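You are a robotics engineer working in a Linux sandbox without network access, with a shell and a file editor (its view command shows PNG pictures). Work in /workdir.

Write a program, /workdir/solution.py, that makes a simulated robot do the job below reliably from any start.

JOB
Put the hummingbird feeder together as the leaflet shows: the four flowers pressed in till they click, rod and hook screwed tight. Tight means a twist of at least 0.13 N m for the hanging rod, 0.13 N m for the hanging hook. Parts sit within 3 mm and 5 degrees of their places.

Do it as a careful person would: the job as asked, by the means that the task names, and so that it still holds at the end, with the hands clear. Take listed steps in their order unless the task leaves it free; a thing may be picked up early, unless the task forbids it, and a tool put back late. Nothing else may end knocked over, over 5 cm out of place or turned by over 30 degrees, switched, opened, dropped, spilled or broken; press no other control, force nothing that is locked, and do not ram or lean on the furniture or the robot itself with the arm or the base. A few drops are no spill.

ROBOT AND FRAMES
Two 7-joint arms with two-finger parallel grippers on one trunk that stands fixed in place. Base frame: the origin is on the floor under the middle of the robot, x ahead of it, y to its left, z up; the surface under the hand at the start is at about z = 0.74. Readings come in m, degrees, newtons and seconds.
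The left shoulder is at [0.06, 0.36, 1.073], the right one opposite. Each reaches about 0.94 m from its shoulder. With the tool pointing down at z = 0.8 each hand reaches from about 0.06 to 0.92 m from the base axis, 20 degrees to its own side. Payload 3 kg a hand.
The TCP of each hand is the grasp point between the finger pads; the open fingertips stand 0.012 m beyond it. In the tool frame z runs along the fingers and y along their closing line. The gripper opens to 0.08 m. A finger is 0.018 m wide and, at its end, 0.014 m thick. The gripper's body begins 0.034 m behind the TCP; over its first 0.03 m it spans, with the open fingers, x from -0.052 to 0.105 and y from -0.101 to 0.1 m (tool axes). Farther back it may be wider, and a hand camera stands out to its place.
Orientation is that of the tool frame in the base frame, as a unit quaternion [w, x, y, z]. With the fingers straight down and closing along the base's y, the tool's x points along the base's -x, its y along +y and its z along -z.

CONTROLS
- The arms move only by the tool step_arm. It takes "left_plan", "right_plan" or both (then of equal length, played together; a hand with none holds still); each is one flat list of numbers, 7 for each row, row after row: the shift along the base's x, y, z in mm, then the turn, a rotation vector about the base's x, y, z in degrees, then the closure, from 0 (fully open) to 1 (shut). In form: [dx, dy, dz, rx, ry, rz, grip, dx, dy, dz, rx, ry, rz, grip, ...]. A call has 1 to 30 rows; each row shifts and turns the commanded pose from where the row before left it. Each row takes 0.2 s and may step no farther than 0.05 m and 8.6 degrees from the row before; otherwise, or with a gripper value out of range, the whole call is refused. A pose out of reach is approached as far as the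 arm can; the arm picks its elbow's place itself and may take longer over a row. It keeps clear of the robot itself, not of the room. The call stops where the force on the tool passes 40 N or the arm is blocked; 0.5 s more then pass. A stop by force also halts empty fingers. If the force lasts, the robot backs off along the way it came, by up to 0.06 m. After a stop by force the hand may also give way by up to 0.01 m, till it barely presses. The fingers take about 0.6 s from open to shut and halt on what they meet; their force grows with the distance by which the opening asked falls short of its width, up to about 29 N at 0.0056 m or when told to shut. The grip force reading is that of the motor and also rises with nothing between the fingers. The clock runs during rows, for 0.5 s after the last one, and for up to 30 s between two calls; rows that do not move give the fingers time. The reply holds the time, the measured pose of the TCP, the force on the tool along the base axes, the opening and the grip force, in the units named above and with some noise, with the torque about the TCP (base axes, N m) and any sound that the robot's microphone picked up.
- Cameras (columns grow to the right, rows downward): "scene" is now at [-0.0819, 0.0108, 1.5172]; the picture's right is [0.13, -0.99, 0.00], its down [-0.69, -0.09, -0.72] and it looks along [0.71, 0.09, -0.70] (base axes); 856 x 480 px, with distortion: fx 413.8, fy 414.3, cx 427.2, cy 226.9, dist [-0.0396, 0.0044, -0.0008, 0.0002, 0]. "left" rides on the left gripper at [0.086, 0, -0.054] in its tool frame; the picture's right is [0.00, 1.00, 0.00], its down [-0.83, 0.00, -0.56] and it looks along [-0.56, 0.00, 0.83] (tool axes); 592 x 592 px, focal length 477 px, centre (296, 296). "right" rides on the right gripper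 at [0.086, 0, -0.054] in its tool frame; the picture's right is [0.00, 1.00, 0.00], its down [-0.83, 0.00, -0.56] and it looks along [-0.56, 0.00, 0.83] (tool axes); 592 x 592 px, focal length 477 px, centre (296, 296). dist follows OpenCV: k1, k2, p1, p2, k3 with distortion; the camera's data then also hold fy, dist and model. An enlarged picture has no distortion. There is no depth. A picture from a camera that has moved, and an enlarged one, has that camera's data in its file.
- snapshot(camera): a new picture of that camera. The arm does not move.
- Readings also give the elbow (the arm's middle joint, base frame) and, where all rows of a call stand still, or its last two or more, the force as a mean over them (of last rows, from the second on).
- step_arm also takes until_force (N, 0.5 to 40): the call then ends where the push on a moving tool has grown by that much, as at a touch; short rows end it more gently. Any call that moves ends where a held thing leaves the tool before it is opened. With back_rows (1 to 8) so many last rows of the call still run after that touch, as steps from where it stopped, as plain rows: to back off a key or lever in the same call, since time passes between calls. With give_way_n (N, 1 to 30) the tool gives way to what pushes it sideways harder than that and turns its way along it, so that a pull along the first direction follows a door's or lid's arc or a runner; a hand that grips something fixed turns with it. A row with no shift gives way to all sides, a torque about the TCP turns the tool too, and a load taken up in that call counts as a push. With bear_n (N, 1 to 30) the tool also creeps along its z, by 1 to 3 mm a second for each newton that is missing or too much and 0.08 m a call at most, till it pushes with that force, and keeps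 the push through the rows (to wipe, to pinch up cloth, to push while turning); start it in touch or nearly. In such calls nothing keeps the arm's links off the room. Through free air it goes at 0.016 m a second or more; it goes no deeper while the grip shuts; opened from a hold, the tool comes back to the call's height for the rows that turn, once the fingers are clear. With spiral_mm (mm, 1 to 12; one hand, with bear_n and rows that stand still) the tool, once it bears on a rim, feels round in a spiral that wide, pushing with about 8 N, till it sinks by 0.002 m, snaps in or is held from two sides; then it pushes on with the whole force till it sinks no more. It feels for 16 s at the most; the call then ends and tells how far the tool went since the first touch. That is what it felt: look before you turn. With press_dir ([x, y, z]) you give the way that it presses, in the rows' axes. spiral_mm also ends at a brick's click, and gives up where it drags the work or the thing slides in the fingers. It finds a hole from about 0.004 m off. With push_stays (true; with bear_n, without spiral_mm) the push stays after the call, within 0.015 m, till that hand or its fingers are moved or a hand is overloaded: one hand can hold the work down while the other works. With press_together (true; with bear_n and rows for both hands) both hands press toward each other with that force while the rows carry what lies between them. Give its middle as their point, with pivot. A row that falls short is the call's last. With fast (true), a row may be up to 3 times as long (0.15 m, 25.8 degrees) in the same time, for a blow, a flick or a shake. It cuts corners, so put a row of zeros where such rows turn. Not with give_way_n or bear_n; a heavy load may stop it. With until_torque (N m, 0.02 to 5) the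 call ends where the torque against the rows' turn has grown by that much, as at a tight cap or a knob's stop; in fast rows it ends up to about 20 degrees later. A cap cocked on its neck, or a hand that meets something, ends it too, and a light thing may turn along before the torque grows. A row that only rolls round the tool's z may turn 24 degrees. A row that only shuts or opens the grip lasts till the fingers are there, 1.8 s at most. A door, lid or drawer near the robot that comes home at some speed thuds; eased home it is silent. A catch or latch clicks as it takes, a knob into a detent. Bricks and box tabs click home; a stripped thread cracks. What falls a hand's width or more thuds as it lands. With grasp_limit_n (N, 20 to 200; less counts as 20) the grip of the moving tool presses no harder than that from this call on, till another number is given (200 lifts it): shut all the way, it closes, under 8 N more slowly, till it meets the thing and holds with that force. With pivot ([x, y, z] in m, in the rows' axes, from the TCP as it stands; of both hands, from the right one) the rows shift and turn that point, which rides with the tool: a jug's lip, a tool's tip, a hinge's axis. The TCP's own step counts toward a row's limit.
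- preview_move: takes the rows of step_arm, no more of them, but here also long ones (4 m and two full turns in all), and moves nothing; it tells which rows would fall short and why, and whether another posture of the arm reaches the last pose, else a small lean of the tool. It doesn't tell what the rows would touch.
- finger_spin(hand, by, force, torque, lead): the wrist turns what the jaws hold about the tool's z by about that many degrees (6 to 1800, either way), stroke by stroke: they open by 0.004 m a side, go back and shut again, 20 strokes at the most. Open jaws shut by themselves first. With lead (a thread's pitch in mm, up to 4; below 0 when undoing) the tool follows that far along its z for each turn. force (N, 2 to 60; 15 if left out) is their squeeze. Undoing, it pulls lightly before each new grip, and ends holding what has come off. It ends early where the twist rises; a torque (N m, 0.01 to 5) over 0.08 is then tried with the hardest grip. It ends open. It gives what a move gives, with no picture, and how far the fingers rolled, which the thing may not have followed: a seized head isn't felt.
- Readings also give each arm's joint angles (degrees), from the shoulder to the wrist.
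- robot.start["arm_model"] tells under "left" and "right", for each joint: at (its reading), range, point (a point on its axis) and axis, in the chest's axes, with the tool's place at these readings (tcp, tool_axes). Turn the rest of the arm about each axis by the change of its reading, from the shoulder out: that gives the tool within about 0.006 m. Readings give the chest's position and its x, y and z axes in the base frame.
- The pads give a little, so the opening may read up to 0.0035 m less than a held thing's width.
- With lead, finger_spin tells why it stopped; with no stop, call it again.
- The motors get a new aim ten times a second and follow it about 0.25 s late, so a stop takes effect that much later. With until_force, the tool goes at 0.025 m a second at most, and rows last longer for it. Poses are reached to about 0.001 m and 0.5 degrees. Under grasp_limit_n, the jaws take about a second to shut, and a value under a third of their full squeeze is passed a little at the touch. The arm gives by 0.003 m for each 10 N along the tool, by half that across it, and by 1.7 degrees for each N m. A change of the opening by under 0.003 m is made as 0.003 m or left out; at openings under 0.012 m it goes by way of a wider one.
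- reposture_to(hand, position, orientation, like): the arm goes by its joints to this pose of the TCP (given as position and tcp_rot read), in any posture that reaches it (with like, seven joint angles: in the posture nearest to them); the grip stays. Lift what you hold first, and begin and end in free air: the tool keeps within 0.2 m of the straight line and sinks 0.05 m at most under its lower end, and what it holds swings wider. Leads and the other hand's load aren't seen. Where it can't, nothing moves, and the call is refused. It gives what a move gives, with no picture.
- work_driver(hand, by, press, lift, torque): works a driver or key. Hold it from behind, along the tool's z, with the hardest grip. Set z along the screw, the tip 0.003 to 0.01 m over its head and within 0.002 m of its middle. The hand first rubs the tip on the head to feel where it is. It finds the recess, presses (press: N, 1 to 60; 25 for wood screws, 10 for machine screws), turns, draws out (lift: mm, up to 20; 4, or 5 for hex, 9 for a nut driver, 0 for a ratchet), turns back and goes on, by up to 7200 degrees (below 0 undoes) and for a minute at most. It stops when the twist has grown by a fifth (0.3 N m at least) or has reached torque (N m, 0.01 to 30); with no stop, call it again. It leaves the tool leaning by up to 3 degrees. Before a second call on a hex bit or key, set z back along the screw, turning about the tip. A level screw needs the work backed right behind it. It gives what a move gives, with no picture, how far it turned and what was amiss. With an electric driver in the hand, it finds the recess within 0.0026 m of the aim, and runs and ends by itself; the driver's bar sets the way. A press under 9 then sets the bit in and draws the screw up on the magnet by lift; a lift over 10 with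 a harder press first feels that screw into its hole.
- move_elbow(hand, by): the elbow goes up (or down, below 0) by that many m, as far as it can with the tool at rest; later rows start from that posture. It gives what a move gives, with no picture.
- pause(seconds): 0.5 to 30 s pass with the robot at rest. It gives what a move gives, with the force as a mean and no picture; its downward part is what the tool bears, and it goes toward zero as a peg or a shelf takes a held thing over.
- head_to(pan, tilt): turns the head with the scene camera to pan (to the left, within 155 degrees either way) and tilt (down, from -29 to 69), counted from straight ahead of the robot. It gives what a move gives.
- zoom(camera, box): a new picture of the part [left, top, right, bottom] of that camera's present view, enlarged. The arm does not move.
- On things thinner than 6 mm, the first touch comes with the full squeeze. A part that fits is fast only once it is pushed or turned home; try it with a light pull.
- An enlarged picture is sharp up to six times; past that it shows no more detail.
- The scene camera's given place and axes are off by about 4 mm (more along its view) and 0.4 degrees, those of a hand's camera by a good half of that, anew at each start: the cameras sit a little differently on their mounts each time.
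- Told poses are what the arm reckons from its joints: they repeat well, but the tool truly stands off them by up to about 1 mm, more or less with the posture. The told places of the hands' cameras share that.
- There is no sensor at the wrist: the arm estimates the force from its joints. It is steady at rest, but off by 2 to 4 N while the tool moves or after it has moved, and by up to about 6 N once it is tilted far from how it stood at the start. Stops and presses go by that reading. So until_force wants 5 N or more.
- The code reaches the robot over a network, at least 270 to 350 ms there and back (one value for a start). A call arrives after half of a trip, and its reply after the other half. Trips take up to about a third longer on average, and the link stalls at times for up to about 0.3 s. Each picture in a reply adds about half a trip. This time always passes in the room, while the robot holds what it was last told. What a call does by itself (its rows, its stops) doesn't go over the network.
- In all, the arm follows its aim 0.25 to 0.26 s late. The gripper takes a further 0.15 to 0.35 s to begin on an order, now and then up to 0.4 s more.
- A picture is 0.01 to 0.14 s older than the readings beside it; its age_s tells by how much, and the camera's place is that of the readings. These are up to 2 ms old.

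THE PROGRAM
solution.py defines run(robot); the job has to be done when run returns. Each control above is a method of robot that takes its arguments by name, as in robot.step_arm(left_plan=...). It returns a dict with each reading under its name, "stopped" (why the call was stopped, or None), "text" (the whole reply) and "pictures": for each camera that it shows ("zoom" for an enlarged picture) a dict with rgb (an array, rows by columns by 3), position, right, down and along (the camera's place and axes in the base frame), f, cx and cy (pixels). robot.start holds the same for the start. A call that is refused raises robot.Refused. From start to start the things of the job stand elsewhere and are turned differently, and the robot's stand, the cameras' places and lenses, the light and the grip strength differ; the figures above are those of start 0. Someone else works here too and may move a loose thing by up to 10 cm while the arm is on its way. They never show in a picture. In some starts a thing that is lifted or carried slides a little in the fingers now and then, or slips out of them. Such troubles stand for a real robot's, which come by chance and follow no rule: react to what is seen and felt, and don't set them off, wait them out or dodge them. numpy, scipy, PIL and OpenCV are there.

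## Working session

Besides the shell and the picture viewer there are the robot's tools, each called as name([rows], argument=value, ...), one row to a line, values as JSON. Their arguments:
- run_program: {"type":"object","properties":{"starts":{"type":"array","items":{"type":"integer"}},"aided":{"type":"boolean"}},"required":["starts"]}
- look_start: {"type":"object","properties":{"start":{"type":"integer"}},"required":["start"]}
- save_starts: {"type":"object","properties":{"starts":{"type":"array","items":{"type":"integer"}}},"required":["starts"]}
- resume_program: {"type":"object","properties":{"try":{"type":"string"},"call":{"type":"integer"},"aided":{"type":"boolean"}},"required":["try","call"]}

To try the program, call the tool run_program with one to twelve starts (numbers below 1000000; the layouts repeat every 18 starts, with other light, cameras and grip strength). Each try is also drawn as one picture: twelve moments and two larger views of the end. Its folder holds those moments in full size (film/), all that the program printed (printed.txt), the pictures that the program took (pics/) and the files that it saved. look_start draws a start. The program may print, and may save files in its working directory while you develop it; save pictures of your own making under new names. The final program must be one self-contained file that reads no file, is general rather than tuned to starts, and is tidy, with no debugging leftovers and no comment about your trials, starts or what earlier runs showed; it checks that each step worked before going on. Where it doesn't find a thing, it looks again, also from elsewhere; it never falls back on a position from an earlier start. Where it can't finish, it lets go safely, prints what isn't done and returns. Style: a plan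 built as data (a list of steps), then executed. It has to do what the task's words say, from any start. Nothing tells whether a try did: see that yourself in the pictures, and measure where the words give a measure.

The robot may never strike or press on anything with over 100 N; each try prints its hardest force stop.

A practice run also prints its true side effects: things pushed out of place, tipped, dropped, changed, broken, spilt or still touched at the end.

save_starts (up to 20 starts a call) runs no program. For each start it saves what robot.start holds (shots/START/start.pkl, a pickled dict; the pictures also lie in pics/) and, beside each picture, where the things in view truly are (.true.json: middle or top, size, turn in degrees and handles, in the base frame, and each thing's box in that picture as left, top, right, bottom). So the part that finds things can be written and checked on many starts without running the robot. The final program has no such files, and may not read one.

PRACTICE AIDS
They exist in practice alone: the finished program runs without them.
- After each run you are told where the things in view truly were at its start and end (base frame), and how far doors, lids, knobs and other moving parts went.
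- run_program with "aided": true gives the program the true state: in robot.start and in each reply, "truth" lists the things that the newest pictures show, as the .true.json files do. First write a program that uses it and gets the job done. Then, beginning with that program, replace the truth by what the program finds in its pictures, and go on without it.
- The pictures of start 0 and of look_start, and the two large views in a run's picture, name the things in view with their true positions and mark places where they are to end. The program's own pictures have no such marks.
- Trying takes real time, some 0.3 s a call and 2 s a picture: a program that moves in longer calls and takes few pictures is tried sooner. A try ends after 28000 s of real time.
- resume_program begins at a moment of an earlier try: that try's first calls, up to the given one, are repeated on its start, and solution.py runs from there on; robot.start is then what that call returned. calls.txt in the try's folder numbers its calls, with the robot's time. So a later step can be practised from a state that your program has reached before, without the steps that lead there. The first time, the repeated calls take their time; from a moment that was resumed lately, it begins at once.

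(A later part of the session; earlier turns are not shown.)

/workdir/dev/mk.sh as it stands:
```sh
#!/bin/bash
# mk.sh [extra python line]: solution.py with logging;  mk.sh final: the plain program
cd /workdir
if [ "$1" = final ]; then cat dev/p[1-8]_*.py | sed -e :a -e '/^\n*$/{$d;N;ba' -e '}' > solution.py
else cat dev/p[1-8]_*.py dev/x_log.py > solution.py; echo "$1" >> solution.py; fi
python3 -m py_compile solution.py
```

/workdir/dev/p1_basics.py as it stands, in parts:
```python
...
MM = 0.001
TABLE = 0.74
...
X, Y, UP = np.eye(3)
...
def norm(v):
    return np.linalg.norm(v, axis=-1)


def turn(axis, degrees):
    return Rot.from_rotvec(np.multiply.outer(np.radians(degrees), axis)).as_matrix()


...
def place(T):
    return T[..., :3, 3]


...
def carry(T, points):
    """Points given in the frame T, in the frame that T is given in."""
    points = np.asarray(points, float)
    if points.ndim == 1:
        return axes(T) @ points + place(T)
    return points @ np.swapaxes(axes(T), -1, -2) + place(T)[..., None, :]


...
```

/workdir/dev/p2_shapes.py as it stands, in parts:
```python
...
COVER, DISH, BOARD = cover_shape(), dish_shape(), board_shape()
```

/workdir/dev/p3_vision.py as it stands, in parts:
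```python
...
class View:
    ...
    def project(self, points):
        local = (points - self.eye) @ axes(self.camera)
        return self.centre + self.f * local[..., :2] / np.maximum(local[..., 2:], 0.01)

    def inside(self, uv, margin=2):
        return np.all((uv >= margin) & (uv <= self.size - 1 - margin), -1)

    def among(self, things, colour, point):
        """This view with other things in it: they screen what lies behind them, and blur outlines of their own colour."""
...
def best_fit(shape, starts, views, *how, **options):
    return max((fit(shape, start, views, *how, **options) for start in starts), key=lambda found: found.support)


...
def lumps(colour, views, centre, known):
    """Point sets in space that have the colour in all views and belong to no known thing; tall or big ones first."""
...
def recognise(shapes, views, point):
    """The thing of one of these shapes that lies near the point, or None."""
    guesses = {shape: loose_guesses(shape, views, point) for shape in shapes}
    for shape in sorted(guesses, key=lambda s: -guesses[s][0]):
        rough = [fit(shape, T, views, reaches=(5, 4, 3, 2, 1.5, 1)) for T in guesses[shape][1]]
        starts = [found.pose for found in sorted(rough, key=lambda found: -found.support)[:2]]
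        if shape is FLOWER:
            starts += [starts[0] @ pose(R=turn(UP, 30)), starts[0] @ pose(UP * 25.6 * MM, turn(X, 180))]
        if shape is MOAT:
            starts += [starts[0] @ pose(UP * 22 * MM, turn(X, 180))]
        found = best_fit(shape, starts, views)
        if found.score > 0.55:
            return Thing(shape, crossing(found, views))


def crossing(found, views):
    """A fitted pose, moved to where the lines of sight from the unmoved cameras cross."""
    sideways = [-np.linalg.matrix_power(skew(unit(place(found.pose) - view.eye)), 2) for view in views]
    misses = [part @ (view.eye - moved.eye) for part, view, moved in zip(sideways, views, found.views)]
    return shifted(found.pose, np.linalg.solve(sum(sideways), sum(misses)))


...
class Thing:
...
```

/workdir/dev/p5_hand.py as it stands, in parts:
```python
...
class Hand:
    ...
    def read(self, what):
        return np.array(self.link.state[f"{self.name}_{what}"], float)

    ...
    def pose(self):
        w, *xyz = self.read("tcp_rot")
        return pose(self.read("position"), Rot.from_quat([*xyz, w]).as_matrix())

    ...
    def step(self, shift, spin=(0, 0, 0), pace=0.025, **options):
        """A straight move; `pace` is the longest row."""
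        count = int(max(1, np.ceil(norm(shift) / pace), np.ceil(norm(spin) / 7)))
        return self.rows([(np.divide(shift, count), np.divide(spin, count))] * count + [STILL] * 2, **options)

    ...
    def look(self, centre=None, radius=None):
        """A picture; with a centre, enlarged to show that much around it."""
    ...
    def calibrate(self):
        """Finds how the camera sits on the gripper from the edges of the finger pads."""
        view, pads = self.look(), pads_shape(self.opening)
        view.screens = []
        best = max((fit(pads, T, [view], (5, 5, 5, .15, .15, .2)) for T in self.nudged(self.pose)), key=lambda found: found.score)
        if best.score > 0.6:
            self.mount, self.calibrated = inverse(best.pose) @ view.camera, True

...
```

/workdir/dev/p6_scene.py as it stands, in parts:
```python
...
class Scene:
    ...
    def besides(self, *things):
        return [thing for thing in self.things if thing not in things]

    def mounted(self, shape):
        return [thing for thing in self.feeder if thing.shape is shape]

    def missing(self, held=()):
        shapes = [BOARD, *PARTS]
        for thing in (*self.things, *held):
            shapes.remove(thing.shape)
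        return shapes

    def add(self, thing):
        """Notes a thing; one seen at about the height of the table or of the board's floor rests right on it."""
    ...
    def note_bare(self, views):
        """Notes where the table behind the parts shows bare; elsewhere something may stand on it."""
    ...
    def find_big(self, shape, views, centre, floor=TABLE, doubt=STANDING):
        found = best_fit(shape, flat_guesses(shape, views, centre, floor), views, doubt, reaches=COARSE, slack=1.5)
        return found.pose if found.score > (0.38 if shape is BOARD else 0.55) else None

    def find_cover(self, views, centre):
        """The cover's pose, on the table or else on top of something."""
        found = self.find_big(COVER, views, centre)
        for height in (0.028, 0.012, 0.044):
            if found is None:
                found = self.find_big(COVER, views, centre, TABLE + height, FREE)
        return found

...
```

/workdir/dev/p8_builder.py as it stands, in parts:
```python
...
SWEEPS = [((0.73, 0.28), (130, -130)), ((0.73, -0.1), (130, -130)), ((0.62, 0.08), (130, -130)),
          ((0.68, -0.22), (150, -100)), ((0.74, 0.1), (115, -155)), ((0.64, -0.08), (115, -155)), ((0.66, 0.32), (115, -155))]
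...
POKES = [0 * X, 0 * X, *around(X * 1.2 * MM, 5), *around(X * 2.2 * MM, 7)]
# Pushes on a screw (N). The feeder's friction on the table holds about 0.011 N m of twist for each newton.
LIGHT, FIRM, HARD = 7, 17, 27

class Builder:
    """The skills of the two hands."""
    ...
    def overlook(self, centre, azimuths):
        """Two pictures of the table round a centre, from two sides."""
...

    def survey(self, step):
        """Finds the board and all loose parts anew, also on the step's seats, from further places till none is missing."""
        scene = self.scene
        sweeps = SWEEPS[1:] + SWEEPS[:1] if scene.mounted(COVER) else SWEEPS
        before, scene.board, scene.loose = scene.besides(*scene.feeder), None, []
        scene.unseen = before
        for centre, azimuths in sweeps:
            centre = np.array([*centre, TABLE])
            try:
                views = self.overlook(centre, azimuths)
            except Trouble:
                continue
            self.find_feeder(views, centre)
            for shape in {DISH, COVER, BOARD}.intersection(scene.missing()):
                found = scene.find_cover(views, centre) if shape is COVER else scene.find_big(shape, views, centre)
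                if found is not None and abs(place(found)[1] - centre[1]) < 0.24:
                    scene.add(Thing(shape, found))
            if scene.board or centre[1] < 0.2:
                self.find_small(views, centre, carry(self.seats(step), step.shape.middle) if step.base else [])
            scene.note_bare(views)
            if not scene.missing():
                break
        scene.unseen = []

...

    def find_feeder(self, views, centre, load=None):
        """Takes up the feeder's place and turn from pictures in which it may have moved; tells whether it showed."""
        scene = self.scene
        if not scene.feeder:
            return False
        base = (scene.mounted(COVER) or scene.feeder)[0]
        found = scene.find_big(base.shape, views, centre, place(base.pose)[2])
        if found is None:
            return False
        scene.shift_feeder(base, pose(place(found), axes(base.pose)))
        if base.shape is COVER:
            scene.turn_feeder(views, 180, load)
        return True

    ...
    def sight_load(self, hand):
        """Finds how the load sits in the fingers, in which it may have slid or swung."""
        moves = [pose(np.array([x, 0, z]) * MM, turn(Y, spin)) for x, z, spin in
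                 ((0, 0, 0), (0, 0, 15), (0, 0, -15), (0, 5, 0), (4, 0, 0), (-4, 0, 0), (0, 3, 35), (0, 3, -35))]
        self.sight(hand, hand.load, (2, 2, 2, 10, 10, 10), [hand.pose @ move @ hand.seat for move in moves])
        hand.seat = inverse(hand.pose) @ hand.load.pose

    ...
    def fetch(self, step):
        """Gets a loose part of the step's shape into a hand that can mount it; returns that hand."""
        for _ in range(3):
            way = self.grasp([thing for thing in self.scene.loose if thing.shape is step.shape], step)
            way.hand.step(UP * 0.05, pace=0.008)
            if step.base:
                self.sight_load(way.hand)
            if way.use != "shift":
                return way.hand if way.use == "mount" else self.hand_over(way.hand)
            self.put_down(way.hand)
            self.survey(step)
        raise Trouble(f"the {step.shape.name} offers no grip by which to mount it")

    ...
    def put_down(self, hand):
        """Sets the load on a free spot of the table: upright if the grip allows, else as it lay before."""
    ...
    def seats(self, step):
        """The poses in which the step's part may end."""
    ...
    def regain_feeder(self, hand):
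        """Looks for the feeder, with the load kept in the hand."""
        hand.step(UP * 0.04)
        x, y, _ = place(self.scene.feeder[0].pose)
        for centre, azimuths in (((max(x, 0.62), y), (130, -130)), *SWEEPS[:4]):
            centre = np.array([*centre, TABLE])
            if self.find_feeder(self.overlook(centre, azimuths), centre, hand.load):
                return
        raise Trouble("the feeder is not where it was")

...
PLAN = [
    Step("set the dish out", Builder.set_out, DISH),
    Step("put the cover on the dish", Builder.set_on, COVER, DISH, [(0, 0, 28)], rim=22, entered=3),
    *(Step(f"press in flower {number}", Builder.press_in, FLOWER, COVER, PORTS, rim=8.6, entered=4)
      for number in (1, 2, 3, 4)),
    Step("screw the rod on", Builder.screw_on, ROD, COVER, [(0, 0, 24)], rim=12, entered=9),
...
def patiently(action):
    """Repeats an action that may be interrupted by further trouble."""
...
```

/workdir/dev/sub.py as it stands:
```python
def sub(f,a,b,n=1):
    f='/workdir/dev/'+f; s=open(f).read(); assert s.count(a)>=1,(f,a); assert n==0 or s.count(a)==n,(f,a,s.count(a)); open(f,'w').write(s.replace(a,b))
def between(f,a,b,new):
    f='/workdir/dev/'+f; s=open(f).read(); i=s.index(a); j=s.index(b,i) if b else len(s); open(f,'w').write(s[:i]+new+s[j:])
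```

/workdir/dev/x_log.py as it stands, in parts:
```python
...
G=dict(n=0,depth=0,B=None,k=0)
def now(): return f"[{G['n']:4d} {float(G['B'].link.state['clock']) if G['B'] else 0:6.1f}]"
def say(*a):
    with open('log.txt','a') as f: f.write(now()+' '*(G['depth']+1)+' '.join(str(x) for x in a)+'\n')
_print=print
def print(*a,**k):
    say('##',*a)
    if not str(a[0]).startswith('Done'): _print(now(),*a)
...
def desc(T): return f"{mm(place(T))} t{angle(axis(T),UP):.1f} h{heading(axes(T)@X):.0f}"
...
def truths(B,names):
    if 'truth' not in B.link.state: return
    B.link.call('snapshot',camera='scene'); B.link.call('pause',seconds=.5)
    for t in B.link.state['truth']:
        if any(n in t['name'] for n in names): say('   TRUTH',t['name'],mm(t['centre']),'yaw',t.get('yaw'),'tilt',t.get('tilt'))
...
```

```bash
cd /workdir; python3 - <<'E'
exec(open('dev/sub.py').read())
f='p8_builder.py'
sub(f,"LIGHT, FIRM, HARD = 7, 17, 27","LIGHT, FIRM, HARD = 7, 16, 23")
sub(f,"about 0.011 N m","about 0.012 N m")
between(f,"    def survey(self, step):","    def find_feeder(",'''    def sweeps(self, feeder_first):
        """Centres and azimuths from which to overlook the table."""
        scene = self.scene
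        sweeps = SWEEPS[1:] + SWEEPS[:1] if scene.mounted(COVER) else SWEEPS
        if feeder_first and scene.feeder:
            sweeps = [(np.maximum(place(scene.feeder[0].pose)[:2], (0.6, -1)), (130, -130)), *sweeps]
        return [(np.array([*centre, TABLE]), azimuths) for centre, azimuths in sweeps]

    def survey(self, step, feeder_first=True):
        """Finds the feeder, the board and all loose parts anew, from further places till none is missing."""
        scene = self.scene
        scene.unseen, scene.board, scene.loose = scene.besides(*scene.feeder), None, []
        for centre, azimuths in self.sweeps(feeder_first):
            try:
                views = self.overlook(centre, azimuths)
            except Trouble:
                continue
            if self.find_feeder(views, centre) and feeder_first:
                self.find_on_seats(step)
            for shape in {DISH, COVER, BOARD}.intersection(scene.missing()):
                found = scene.find_cover(views, centre) if shape is COVER else scene.find_big(shape, views, centre)
                if found is not None and abs(place(found)[1] - centre[1]) < 0.24:
                    scene.add(Thing(shape, found))
            if scene.board or centre[1] < 0.2:
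                self.find_small(views, centre)
            scene.note_bare(views)
            if not scene.missing():
                break
        scene.unseen = []

    def close_ups(self, point, radius, colour):
        return [hand.look(point, radius).among(self.scene.things, colour, point) for hand in self.hands]

    def find_on_seats(self, step):
        """Looks whether the step's part already stands on one of its seats."""
        shape = step.shape
        for seat in self.seats(step):
            if shape in self.scene.missing() and all(norm(place(seat) - place(t.pose)) > 0.01 for t in self.scene.loose):
                views = self.close_ups(carry(seat, shape.middle), shape.radius + 0.02, shape.colour)
                starts = [seat @ pose(UP * lift * MM, turn(UP, spin)) for lift in (0, 5) for spin in range(0, shape.repeat or 1, 20)]
                found = best_fit(shape, starts, views, (3, 3, 4, 3, 3, 20))
                if found.score > 0.55 and in_view(shape, found):
                    self.scene.add(Thing(shape, found.pose))

    def find_small(self, views, centre):
        """Looks closely at every lump of a missing part's colour."""
        scene = self.scene
        for colour in ("yellow", "red"):
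            tried = []
            while shapes := {shape for shape in scene.missing() if shape.colour == colour and shape is not COVER}:
                middles = [(lump.min(0) + lump.max(0)) / 2 for lump in lumps(colour, views, centre, scene.things)]
                point = next((p for p in middles if all(norm(p - q) > 0.015 for q in tried)), None)
                if point is None:
                    break
                tried.append(point)
                thing = recognise(shapes, self.close_ups(point, max(shape.radius for shape in shapes) + 0.025, colour), point)
                if thing and all(norm(thing.middle - known.middle) > 0.01 for known in scene.things if known.shape is thing.shape):
                    scene.add(thing)

''')
sub(f,"""            self.put_down(way.hand)
            self.survey(step)""","""            self.put_down(way.hand)
            self.survey(step, feeder_first=False)""")
sub(f,"""        x, y, _ = place(self.scene.feeder[0].pose)
        for centre, azimuths in (((max(x, 0.62), y), (130, -130)), *SWEEPS[:4]):
            centre = np.array([*centre, TABLE])
""","""        for centre, azimuths in self.sweeps(feeder_first=True):
""")
f='p3_vision.py'
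sub(f,"""        if found.score > 0.55:
            return Thing(shape, crossing(found, views))
""","""        if found.score > 0.55 and in_view(shape, found):
            return Thing(shape, crossing(found, views))


def in_view(shape, found):
    \"\"\"Whether most of a fitted shape lies within each of the pictures.\"\"\"
    return all(view.inside(view.project(carry(found.pose, shape.sparse))).mean() > 0.7 for view in found.views)
""")
E
cat > dev/e2.py <<'E'
def run(robot):
    B=Builder(robot); G['B']=B; step=PLAN[-1]
    Builder.seats=lambda s,st: pose([[.55,.15,.911]])
    for h in B.hands: h.calibrate()
    try:
        for attempt in range(3):
            try:
                B.survey(step); h=B.fetch(step); B.sight_load(h); say('HELD',desc(h.seat),h.opening); truths(B,['hook']); _print('HELD',now()); B.put_down(h); truths(B,['hook']); break
            except Trouble as t: print(t); patiently(B.recover)
    except SystemExit: pass
    except Exception: _print(traceback.format_exc()[-900:])
LIMIT=330
E
dev/mk.sh "$(cat dev/e2.py)"
```

```text
(no output)
```

run_program(starts=[0,2,3,4,5,6,8,9], aided=true)

```text
start 0: the program ran to its end; ended at 122 s after 92 calls; force stops 0; side effects: none; picture: runs/037_start0/film.png
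truly, at the start (base frame, m): nectar dish middle [0.768, 0.102, 0.772], turned -135.0 degrees; feeder cover middle [0.633, 0.36, 0.752], turned -82.0 degrees; ant moat middle [0.858, -0.124, 0.752], turned -72.0 degrees; feeder flower middle [0.641, -0.103, 0.751], turned -128.0 degrees; feeder flower middle [0.718, -0.304, 0.753], turned 149.0 degrees; feeder flower middle [0.639, -0.201, 0.751], turned -6.0 degrees; feeder flower middle [0.81, -0.309, 0.751], turned 44.0 degrees; hanging rod middle [0.767, -0.135, 0.812], turned -90.0 degrees; hanging hook middle [0.727, -0.056, 0.758], turned 161.0 degrees; feeder parts board middle [0.735, -0.135, 0.753], turned -90.0 degrees
truly, at the end (base frame, m): nectar dish middle [0.768, 0.102, 0.772], turned -135.0 degrees; feeder cover middle [0.633, 0.36, 0.752], turned -82.0 degrees; ant moat middle [0.858, -0.124, 0.752], turned -72.0 degrees; feeder flower middle [0.641, -0.103, 0.751], turned -128.0 degrees; feeder flower middle [0.718, -0.304, 0.753], turned 149.0 degrees; feeder flower middle [0.639, -0.201, 0.751], turned -6.0 degrees; feeder flower middle [0.81, -0.309, 0.751], turned 44.0 degrees; hanging rod middle [0.767, -0.135, 0.812], turned -90.0 degrees; hanging hook middle [0.726, -0.053, 0.758], turned 163.0 degrees; feeder parts board middle [0.735, -0.135, 0.753], turned -90.0 degrees; hummingbird feeder leaflet middle [1.046, 0.036, 0.873], turned -88.0 degrees
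[  36   46.6] the hook slipped out of the right hand
[  60   63.9] no hook is in sight and within reach
[  92  121.8] the hook slipped out of the right hand

start 2: the program ran to its end; ended at 118 s after 94 calls; force stops 0; side effects: none; picture: runs/037_start2/film.png
truly, at the start (base frame, m): nectar dish middle [0.807, 0.232, 0.772], turned 80.0 degrees; feeder cover middle [0.793, 0.449, 0.752], turned 78.0 degrees; ant moat middle [0.872, 0.087, 0.752], turned 145.0 degrees; feeder flower middle [0.801, -0.114, 0.751], turned 43.0 degrees; feeder flower middle [0.64, 0.077, 0.751], turned -128.0 degrees; feeder flower middle [0.638, -0.008, 0.751], turned -108.0 degrees; feeder flower middle [0.67, -0.069, 0.76], turned 83.0 degrees; hanging rod middle [0.767, 0.015, 0.812], turned -90.0 degrees; hanging hook middle [0.732, 0.025, 0.756], turned 149.0 degrees; feeder parts board middle [0.735, 0.015, 0.753], turned -90.0 degrees
truly, at the end (base frame, m): nectar dish middle [0.807, 0.232, 0.772], turned 80.0 degrees; feeder cover middle [0.793, 0.449, 0.752], turned 78.0 degrees; ant moat middle [0.872, 0.087, 0.752], turned 145.0 degrees; feeder flower middle [0.801, -0.114, 0.751], turned 43.0 degrees; feeder flower middle [0.64, 0.077, 0.751], turned -128.0 degrees; feeder flower middle [0.638, -0.008, 0.751], turned -108.0 degrees; feeder flower middle [0.67, -0.069, 0.76], turned 83.0 degrees; hanging rod middle [0.767, 0.015, 0.812], turned -90.0 degrees; hanging hook middle [0.739, 0.028, 0.756], turned 159.0 degrees; feeder parts board middle [0.735, 0.015, 0.753], turned -90.0 degrees
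[  36   45.5] the hook slipped out of the right hand
[  70   90.4] the hook slipped out of the right hand
[  94  107.1] no hook is in sight and within reach

start 3: the program ran to its end; ended at 159 s after 112 calls; force stops 0; side effects: none; picture: runs/037_start3/film.png
truly, at the start (base frame, m): nectar dish middle [0.739, 0.157, 0.772], turned 0.0 degrees; feeder cover middle [0.762, 0.367, 0.752], turned 84.0 degrees; ant moat middle [0.766, -0.029, 0.76], turned -91.0 degrees; feeder flower middle [0.723, -0.085, 0.759], turned 91.0 degrees; feeder flower middle [0.636, 0.002, 0.751], turned -67.0 degrees; feeder flower middle [0.778, 0.083, 0.751], turned -108.0 degrees; feeder flower middle [0.635, -0.177, 0.751], turned -99.0 degrees; hanging rod middle [0.766, -0.091, 0.812], turned -91.0 degrees; hanging hook middle [0.763, -0.183, 0.756], turned -94.0 degrees; feeder parts board middle [0.734, -0.091, 0.753], turned -91.0 degrees
truly, at the end (base frame, m): nectar dish middle [0.739, 0.157, 0.772], turned 0.0 degrees; feeder cover middle [0.762, 0.367, 0.752], turned 84.0 degrees; ant moat middle [0.766, -0.029, 0.76], turned -91.0 degrees; feeder flower middle [0.723, -0.085, 0.759], turned 91.0 degrees; feeder flower middle [0.636, 0.002, 0.751], turned -67.0 degrees; feeder flower middle [0.778, 0.083, 0.751], turned -108.0 degrees; feeder flower middle [0.635, -0.177, 0.751], turned -99.0 degrees; hanging rod middle [0.766, -0.091, 0.812], turned -91.0 degrees; hanging hook middle [0.559, 0.12, 0.77], turned 140.0 degrees; feeder parts board middle [0.734, -0.091, 0.753], turned -91.0 degrees
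HELD [ 105  146.1]

start 4: the program ran to its end; ended at 129 s after 94 calls; force stops 0; side effects: none; picture: runs/037_start4/film.png
truly, at the start (base frame, m): nectar dish middle [0.76, 0.075, 0.772], turned 5.0 degrees; feeder cover middle [0.664, 0.35, 0.752], turned -50.0 degrees; ant moat middle [0.858, -0.061, 0.752], turned -67.0 degrees; feeder flower middle [0.642, -0.017, 0.751], turned 129.0 degrees; feeder flower middle [0.727, -0.061, 0.759], turned -154.0 degrees; feeder flower middle [0.637, -0.108, 0.751], turned 112.0 degrees; feeder flower middle [0.672, -0.186, 0.759], turned -118.0 degrees; hanging rod middle [0.767, -0.135, 0.812], turned -90.0 degrees; hanging hook middle [0.776, -0.23, 0.759], turned -78.0 degrees; feeder parts board middle [0.735, -0.135, 0.753], turned -90.0 degrees
truly, at the end (base frame, m): nectar dish middle [0.76, 0.075, 0.772], turned 5.0 degrees; feeder cover middle [0.664, 0.35, 0.752], turned -50.0 degrees; ant moat middle [0.858, -0.061, 0.752], turned -67.0 degrees; feeder flower middle [0.642, -0.017, 0.751], turned 129.0 degrees; feeder flower middle [0.727, -0.061, 0.759], turned -154.0 degrees; feeder flower middle [0.637, -0.108, 0.751], turned 112.0 degrees; feeder flower middle [0.672, -0.186, 0.759], turned -118.0 degrees; hanging rod middle [0.767, -0.135, 0.812], turned -90.0 degrees; hanging hook middle [0.563, 0.099, 0.77], turned 40.0 degrees; feeder parts board middle [0.735, -0.135, 0.753], turned -90.0 degrees
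[  40   52.1] the hook slipped out of the right hand
HELD [  87  117.0]

start 5: the program ran to its end; ended at 103 s after 82 calls; force stops 0; side effects: none; picture: runs/037_start5/film.png
truly, at the start (base frame, m): nectar dish middle [0.776, 0.177, 0.772], turned 31.0 degrees; feeder cover middle [0.616, 0.441, 0.752], turned 23.0 degrees; ant moat middle [0.848, -0.019, 0.752], turned -139.0 degrees; feeder flower middle [0.714, -0.214, 0.751], turned 79.0 degrees; feeder flower middle [0.787, -0.248, 0.751], turned 44.0 degrees; feeder flower middle [0.724, -0.158, 0.759], turned -109.0 degrees; feeder flower middle [0.64, -0.043, 0.751], turned 50.0 degrees; hanging rod middle [0.767, -0.085, 0.812], turned -90.0 degrees; hanging hook middle [0.767, -0.127, 0.756], turned -147.0 degrees; feeder parts board middle [0.735, -0.085, 0.753], turned -90.0 degrees
truly, at the end (base frame, m): nectar dish middle [0.776, 0.177, 0.772], turned 31.0 degrees; feeder cover middle [0.616, 0.441, 0.752], turned 23.0 degrees; ant moat middle [0.848, -0.019, 0.752], turned -139.0 degrees; feeder flower middle [0.714, -0.214, 0.751], turned 79.0 degrees; feeder flower middle [0.787, -0.248, 0.751], turned 44.0 degrees; feeder flower middle [0.724, -0.158, 0.759], turned -109.0 degrees; feeder flower middle [0.64, -0.043, 0.751], turned 50.0 degrees; hanging rod middle [0.767, -0.085, 0.812], turned -90.0 degrees; hanging hook middle [0.768, -0.124, 0.756], turned -147.0 degrees; feeder parts board middle [0.735, -0.085, 0.753], turned -90.0 degrees
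[  35   45.3] the hook slipped out of the right hand
[  60   66.0] no hook is in sight and within reach
[  82   91.4] no hook is in sight and within reach

start 6: the program ran to its end; ended at 255 s after 171 calls; force stops 0; side effects: none; picture: runs/037_start6/film.png
truly, at the start (base frame, m): nectar dish middle [0.774, 0.117, 0.772], turned 2.0 degrees; feeder cover middle [0.672, 0.372, 0.752], turned 92.0 degrees; ant moat middle [0.767, -0.073, 0.76], turned -90.0 degrees; feeder flower middle [0.671, -0.141, 0.759], turned -175.0 degrees; feeder flower middle [0.793, 0.022, 0.751], turned 173.0 degrees; feeder flower middle [0.816, -0.303, 0.753], turned 139.0 degrees; feeder flower middle [0.649, -0.016, 0.751], turned 65.0 degrees; hanging rod middle [0.767, -0.135, 0.812], turned -90.0 degrees; hanging hook middle [0.736, -0.211, 0.756], turned -30.0 degrees; feeder parts board middle [0.735, -0.135, 0.753], turned -90.0 degrees
truly, at the end (base frame, m): nectar dish middle [0.774, 0.117, 0.772], turned 2.0 degrees; feeder cover middle [0.672, 0.372, 0.752], turned 92.0 degrees; ant moat middle [0.767, -0.073, 0.76], turned -90.0 degrees; feeder flower middle [0.671, -0.141, 0.759], turned -174.0 degrees; feeder flower middle [0.793, 0.022, 0.751], turned 173.0 degrees; feeder flower middle [0.816, -0.303, 0.753], turned 139.0 degrees; feeder flower middle [0.649, -0.016, 0.751], turned 65.0 degrees; hanging rod middle [0.767, -0.135, 0.812], turned -90.0 degrees; hanging hook middle [0.576, 0.1, 0.77], turned 90.0 degrees; feeder parts board middle [0.735, -0.135, 0.753], turned -90.0 degrees; hummingbird feeder leaflet middle [1.059, -0.043, 0.873], turned -94.0 degrees
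[  39   56.3] the hook slipped out of the right hand
[  80  109.5] the hook slipped out of the left hand
HELD [ 165  244.8]

start 8: the program ran to its end; ended at 147 s after 109 calls; force stops 0; side effects: none; picture: runs/037_start8/film.png
truly, at the start (base frame, m): nectar dish middle [0.759, 0.155, 0.772], turned -72.0 degrees; feeder cover middle [0.725, 0.36, 0.752], turned -90.0 degrees; ant moat middle [0.767, -0.023, 0.76], turned -90.0 degrees; feeder flower middle [0.582, -0.015, 0.753], turned 120.0 degrees; feeder flower middle [0.758, -0.174, 0.759], turned -117.0 degrees; feeder flower middle [0.635, -0.121, 0.751], turned 44.0 degrees; feeder flower middle [0.722, 0.001, 0.759], turned -12.0 degrees; hanging rod middle [0.767, -0.085, 0.812], turned -90.0 degrees; hanging hook middle [0.832, -0.13, 0.748], turned -176.0 degrees; feeder parts board middle [0.735, -0.085, 0.753], turned -90.0 degrees
truly, at the end (base frame, m): nectar dish middle [0.759, 0.155, 0.772], turned -72.0 degrees; feeder cover middle [0.725, 0.36, 0.752], turned -90.0 degrees; ant moat middle [0.767, -0.023, 0.76], turned -90.0 degrees; feeder flower middle [0.582, -0.015, 0.753], turned 120.0 degrees; feeder flower middle [0.758, -0.174, 0.759], turned -117.0 degrees; feeder flower middle [0.635, -0.121, 0.751], turned 44.0 degrees; feeder flower middle [0.722, 0.001, 0.759], turned -12.0 degrees; hanging rod middle [0.767, -0.085, 0.812], turned -90.0 degrees; hanging hook middle [0.913, 0.013, 0.748], turned 163.0 degrees; feeder parts board middle [0.735, -0.085, 0.753], turned -90.0 degrees
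[  40   43.8] no hook is in sight and within reach
[  86  116.9] the hook slipped out of the right hand
[ 109  133.4] no hook is in sight and within reach

start 9: the program ran to its end; ended at 142 s after 94 calls; force stops 0; side effects: none; picture: runs/037_start9/film.png
truly, at the start (base frame, m): nectar dish middle [0.813, 0.115, 0.772], turned -20.0 degrees; feeder cover middle [0.672, 0.374, 0.752], turned 79.0 degrees; ant moat middle [0.856, -0.13, 0.752], turned -7.0 degrees; feeder flower middle [0.673, -0.26, 0.751], turned 156.0 degrees; feeder flower middle [0.605, -0.132, 0.751], turned 52.0 degrees; feeder flower middle [0.786, -0.21, 0.759], turned -17.0 degrees; feeder flower middle [0.638, -0.035, 0.751], turned -38.0 degrees; hanging rod middle [0.767, -0.135, 0.812], turned -90.0 degrees; hanging hook middle [0.807, -0.263, 0.748], turned 78.0 degrees; feeder parts board middle [0.735, -0.135, 0.753], turned -90.0 degrees
truly, at the end (base frame, m): nectar dish middle [0.813, 0.115, 0.772], turned -20.0 degrees; feeder cover middle [0.672, 0.374, 0.752], turned 79.0 degrees; ant moat middle [0.856, -0.13, 0.752], turned -7.0 degrees; feeder flower middle [0.673, -0.26, 0.751], turned 156.0 degrees; feeder flower middle [0.605, -0.132, 0.751], turned 52.0 degrees; feeder flower middle [0.786, -0.21, 0.759], turned -17.0 degrees; feeder flower middle [0.638, -0.035, 0.751], turned -38.0 degrees; hanging rod middle [0.767, -0.135, 0.812], turned -90.0 degrees; hanging hook middle [0.606, 0.101, 0.77], turned -25.0 degrees; feeder parts board middle [0.735, -0.135, 0.753], turned -90.0 degrees
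HELD [  88  129.8]
```

```bash
cd /workdir; ls dev; wc -l dev/p*.py; ls runs | tail -20
```

```text
M.pkl
M2.pkl
ML.pkl
bak1
bak2
base.py
col.pkl
dimfit.py
dims.py
dims2.py
dims3.py
dv.py
e1.py
e2.py
e3.py
e_common.py
feat.py
kin.py
mk.sh
mont.py
mounts.pkl
old
p1_basics.py
p2_shapes.py
p3_vision.py
p4_arm.py
p5_hand.py
p6_scene.py
p7_planner.py
p8_builder.py
rect.py
sub.py
t.py
t2.py
t3.py
t_plan.py
t_survey.py
world0.pkl
world1.pkl
world10.pkl
world11.pkl
world12.pkl
world13.pkl
world14.pkl
world15.pkl
world16.pkl
world17.pkl
world2.pkl
world3.pkl
world4.pkl
world5.pkl
world6.pkl
world7.pkl
world8.pkl
world9.pkl
x1.py
x10.py
x11.py
x12.py
x13.py
x14.py
x15.py
x2.py
x3.py
x4.py
x5.py
x6.py
x7.py
x8.py
x9.py
x_common.py
x_log.py
  114 dev/p1_basics.py
  135 dev/p2_shapes.py
  372 dev/p3_vision.py
  130 dev/p4_arm.py
  178 dev/p5_hand.py
  118 dev/p6_scene.py
  196 dev/p7_planner.py
  526 dev/p8_builder.py
 1769 total
028_start1
029_start1
030_start0
030_start1
030_start14
030_start5
031_start0
032_start0
033_start1
034_start1
035_start1
036_start1
037_start0
037_start2
037_start3
037_start4
037_start5
037_start6
037_start8
037_start9
```

```bash
cd /workdir; cat dev/mk.sh; cat dev/e2.py; cat dev/x_log.py
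```

```text
#!/bin/bash
# mk.sh [extra python line]: solution.py with logging;  mk.sh final: the plain program
cd /workdir
if [ "$1" = final ]; then cat dev/p[1-8]_*.py | sed -e :a -e '/^\n*$/{$d;N;ba' -e '}' > solution.py
else cat dev/p[1-8]_*.py dev/x_log.py > solution.py; echo "$1" >> solution.py; fi
python3 -m py_compile solution.py
def run(robot):
    B=Builder(robot); G['B']=B; step=PLAN[-1]
    Builder.seats=lambda s,st: pose([[.55,.15,.911]])
    for h in B.hands: h.calibrate()
    try:
        for attempt in range(3):
            try:
                B.survey(step); h=B.fetch(step); B.sight_load(h); say('HELD',desc(h.seat),h.opening); truths(B,['hook']); _print('HELD',now()); B.put_down(h); truths(B,['hook']); break
            except Trouble as t: print(t); patiently(B.recover)
    except SystemExit: pass
    except Exception: _print(traceback.format_exc()[-900:])
LIMIT=330


# ================================================================ development only
import pickle, traceback, functools, os
np.set_printoptions(precision=4,suppress=True,linewidth=200)
G=dict(n=0,depth=0,B=None,k=0)
def now(): return f"[{G['n']:4d} {float(G['B'].link.state['clock']) if G['B'] else 0:6.1f}]"
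def say(*a):
    with open('log.txt','a') as f: f.write(now()+' '*(G['depth']+1)+' '.join(str(x) for x in a)+'\n')
_print=print
def print(*a,**k):
    say('##',*a)
    if not str(a[0]).startswith('Done'): _print(now(),*a)
def mm(v): return np.round(np.asarray(v)/MM,1).tolist()
def desc(T): return f"{mm(place(T))} t{angle(axis(T),UP):.1f} h{heading(axes(T)@X):.0f}"
_call=Link.call
def call(self,control,**kw):
    try: r=_call(self,control,**kw)
    except Refusal as e: say('REFUSED',str(e)[:200]); raise
    G['n']+=1
    if self.state['clock']>LIMIT: _print('LIMIT'); raise SystemExit
    extra=[l for l in r['text'].split('\n') if l and not l.startswith(('left','right','chest','head ','clock','picture','The picture'))]
    if (r['stopped'] or any('heard' in l for l in extra)) :
        h='left' if 'left_plan' in kw or kw.get('hand')=='left' else 'right'
        say('  ~',control,h,{k:v for k,v in kw.items() if 'plan' not in k and k not in('like','position','orientation','hand')},' | '.join(extra).replace('the force on the tool changed by as much as was asked','force').split('; the commanded')[0][:150],'F',r.get(h+'_force'),'at',mm(r.get(h+'_position')))
    return r
Link.call=call
def overlay(name,views,items):
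    ims=[]
    for view in views:
        im=(255*(np.clip(view.rgb[:,:,::-1],0,255)/255.)**0.8).astype(np.uint8).copy()
        for shape,T in items:
            for pts,n,ft in edges(shape,T,view):
                for u in view.project(pts): cv2.circle(im,tuple(np.round(u*16).astype(int)),12,(255,255,0),-1,cv2.LINE_AA,4)
        ims.append(cv2.resize(im,(592,592)))
    cv2.imwrite(f"v{G['n']:04d}_{name}.jpg",np.hstack(ims))
def dump(name,**kw):
    def lite(v):
        v=copy.copy(v); v.features={}; v.rgb=cv2.imencode('.png',np.clip(v.rgb*.8,0,255).astype(np.uint8))[1]; return v.__dict__
    kw['views']=[[lite(v) for v in vs] for vs in kw['views']]
    pickle.dump(kw,open(f"d{G['n']:04d}_{name}.pkl",'wb'))
def traced(cls,name,show=None):
    f=getattr(cls,name)
    @functools.wraps(f)
    def g(self,*a,**k):
        tag=' '.join(x.name if isinstance(x,(Hand,Shape)) else x.shape.name if isinstance(x,Thing) else '' for x in a).strip()
        if show is None: say(name,tag)
        G['depth']+=1
        try: r=f(self,*a,**k)
        finally: G['depth']-=1
        if show: say(name,tag,'->',show(r,self,*a))
        return r
    setattr(cls,name,g)
for n in 'survey hand_over put_down recover park start_thread come_over regain_feeder leave'.split(): traced(Builder,n)
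traced(Builder,'find_feeder',lambda r,s,*a:(r,s.scene.feeder and desc(s.scene.feeder[-1].pose)))
traced(Builder,'overlook',lambda r,s,c,az:(c[:2],[h.calibrated for h in s.hands]))
traced(Builder,'stroke',lambda r,s,h,p,d,f:f"{d:.0f} push {f} spin {r} part {desc(p.pose)} spare {h.spare:.0f} az {h.azimuth:.0f} {angles(s)}")
def angles(B):
    if 'truth' not in B.link.state: return ''
    t={x['name'].split()[-1]:x for x in B.link.state['truth']}; y=lambda k:t[k]['yaw'] if k in t else np.nan
    return f"TRUE at {mm(t['cover']['centre'])[:2] if 'cover' in t else ''} cover {y('cover')} rod-cover {wrapped(y('rod')-y('cover'))} hook-cover {wrapped(y('hook')-y('cover'))}"
traced(Builder,'travel',lambda r,s,h,*a:f"{mm(place(h.pose))} t{angle(axis(h.pose),-UP):.0f} az{h.azimuth:.0f} q{h.joints.round().astype(int).tolist()}")
traced(Builder,'insert',lambda r,s,st:f"load {desc(r[0].load.pose)} seat {desc(r[1].pose)}")
traced(Hand,'take',lambda r,s,*a:f"{s.opening/MM:.1f}")
traced(Scene,'add',lambda r,s,t:desc(t.pose))
traced(Planner,'pickup',lambda w,s,*a:w and f"{w.hand.name} {w.use} hold{HOLDS[w.thing.shape].index(w.hold)} cost {w.cost:.1f} {desc(w.thing.pose)}")
traced(Planner,'meeting',lambda w,s,*a:w and f"cost {w.cost:.1f}")
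traced(Planner,'lookout',lambda w,s,*a:w and f"cost {w.cost:.1f}")
_best=best_fit
def best_fit(shape,starts,views,*how,**o):
    f=_best(shape,starts,views,*how,**o); G['last']=(shape,starts,views,how,o,f); return f
_sight=Builder.sight
def sight(self,hand,thing,doubt,starts=None):
    before=thing.pose
    try: _sight(self,hand,thing,doubt,starts)
    finally:
        shape,st,views,how,o,f=G['last']; d=inverse(hand.pose)
        say('sight',hand.name,shape.name,f'{f.score:.2f} moved(tool)',mm(carry(d@f.pose,shape.middle)-carry(d@before,shape.middle)),f'{angle(axis(before),axis(f.pose)):.1f}deg',desc(f.pose))
        overlay('sight_'+shape.name,views,[(shape,f.pose)])
        dump('sight',views=[views],shape=shape.name,starts=st,doubt=doubt,pose=f.pose,hand=hand.pose)
Builder.sight=sight
_compare=Builder.compare
def compare(self,hand,part,base):
    p0,b0=part.pose,base.pose
    fits=_compare(self,hand,part,base)
    say('compare',part.shape.name,f'{fits[0].score:.2f} {fits[1].score:.2f} part',desc(fits[0].pose),'by',mm(place(fits[0].pose)-place(p0)),'base',desc(fits[1].pose),'by',mm(place(fits[1].pose)-place(b0)))
    overlay('compare_'+part.shape.name,fits[1].views,[(base.shape,fits[1].pose),(part.shape,fits[0].pose)])
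    dump('compare',views=[f.views for f in fits],shapes=[part.shape.name,base.shape.name],starts=[p0,b0],poses=[f.pose for f in fits],hand=hand.pose)
    return fits
Builder.compare=compare
SHAPES={s.name:s for s in (FLOWER,ROD,HOOK,MOAT,COVER,DISH,BOARD)}
class Pk(pickle.Pickler):
    def persistent_id(s,o):
        if isinstance(o,Shape): return ('shape',o.name)
        if isinstance(o,Hold): return next(('hold',k.name,v.index(o)) for k,v in HOLDS.items() if o in v)
        if isinstance(o,Link): return ('link',)
        if isinstance(o,type) and o.__name__ in ('Thing','Scene','Hand','Arm'): return ('class',o.__name__)
class Un(pickle.Unpickler):
    def persistent_load(s,p): return SHAPES[p[1]] if p[0]=='shape' else HOLDS[SHAPES[p[1]]][p[2]] if p[0]=='hold' else s.link if p[0]=='link' else globals()[p[1]]
def truths(B,names):
    if 'truth' not in B.link.state: return
    B.link.call('snapshot',camera='scene'); B.link.call('pause',seconds=.5)
    for t in B.link.state['truth']:
        if any(n in t['name'] for n in names): say('   TRUTH',t['name'],mm(t['centre']),'yaw',t.get('yaw'),'tilt',t.get('tilt'))
_carry=carry_out
def carry_out(B,step):
    G['B']=B; k=[s is step for s in PLAN].index(True)
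    if k<RESUME[1]: return True
    Pk(open(f'state{k}.pkl','wb')).dump((B.scene,B.hands,B.link.state['arm_model'],G['n']))
    say('=====',k,step.text)
    try: ok=_carry(B,step)
    except Exception:
        _print(traceback.format_exc()[-900:]); raise SystemExit
    truths(B,[step.shape.name,'dish'])
    if k>=STOP: raise SystemExit
    return ok
RESUME=(None,0); STOP=99; LIMIT=1500
_run=run
def run(robot):
    try:
        if not RESUME[0]: return _run(robot)
        link=Link(robot); u=Un(open(f'{RESUME[0]}/state{RESUME[1]}.pkl','rb')); u.link=link
        B=Builder.__new__(Builder); B.link=link; B.scene,B.hands,link.state['arm_model'],G['n']=u.load(); G['B']=B
        B.planner=Planner(B.scene,B.hands); B.other=B.planner.other; link.call('pause',seconds=.5)
        for step in PLAN:
            if not carry_out(B,step): break
        for hand in B.hands: B.park(hand)
    except SystemExit: pass
```

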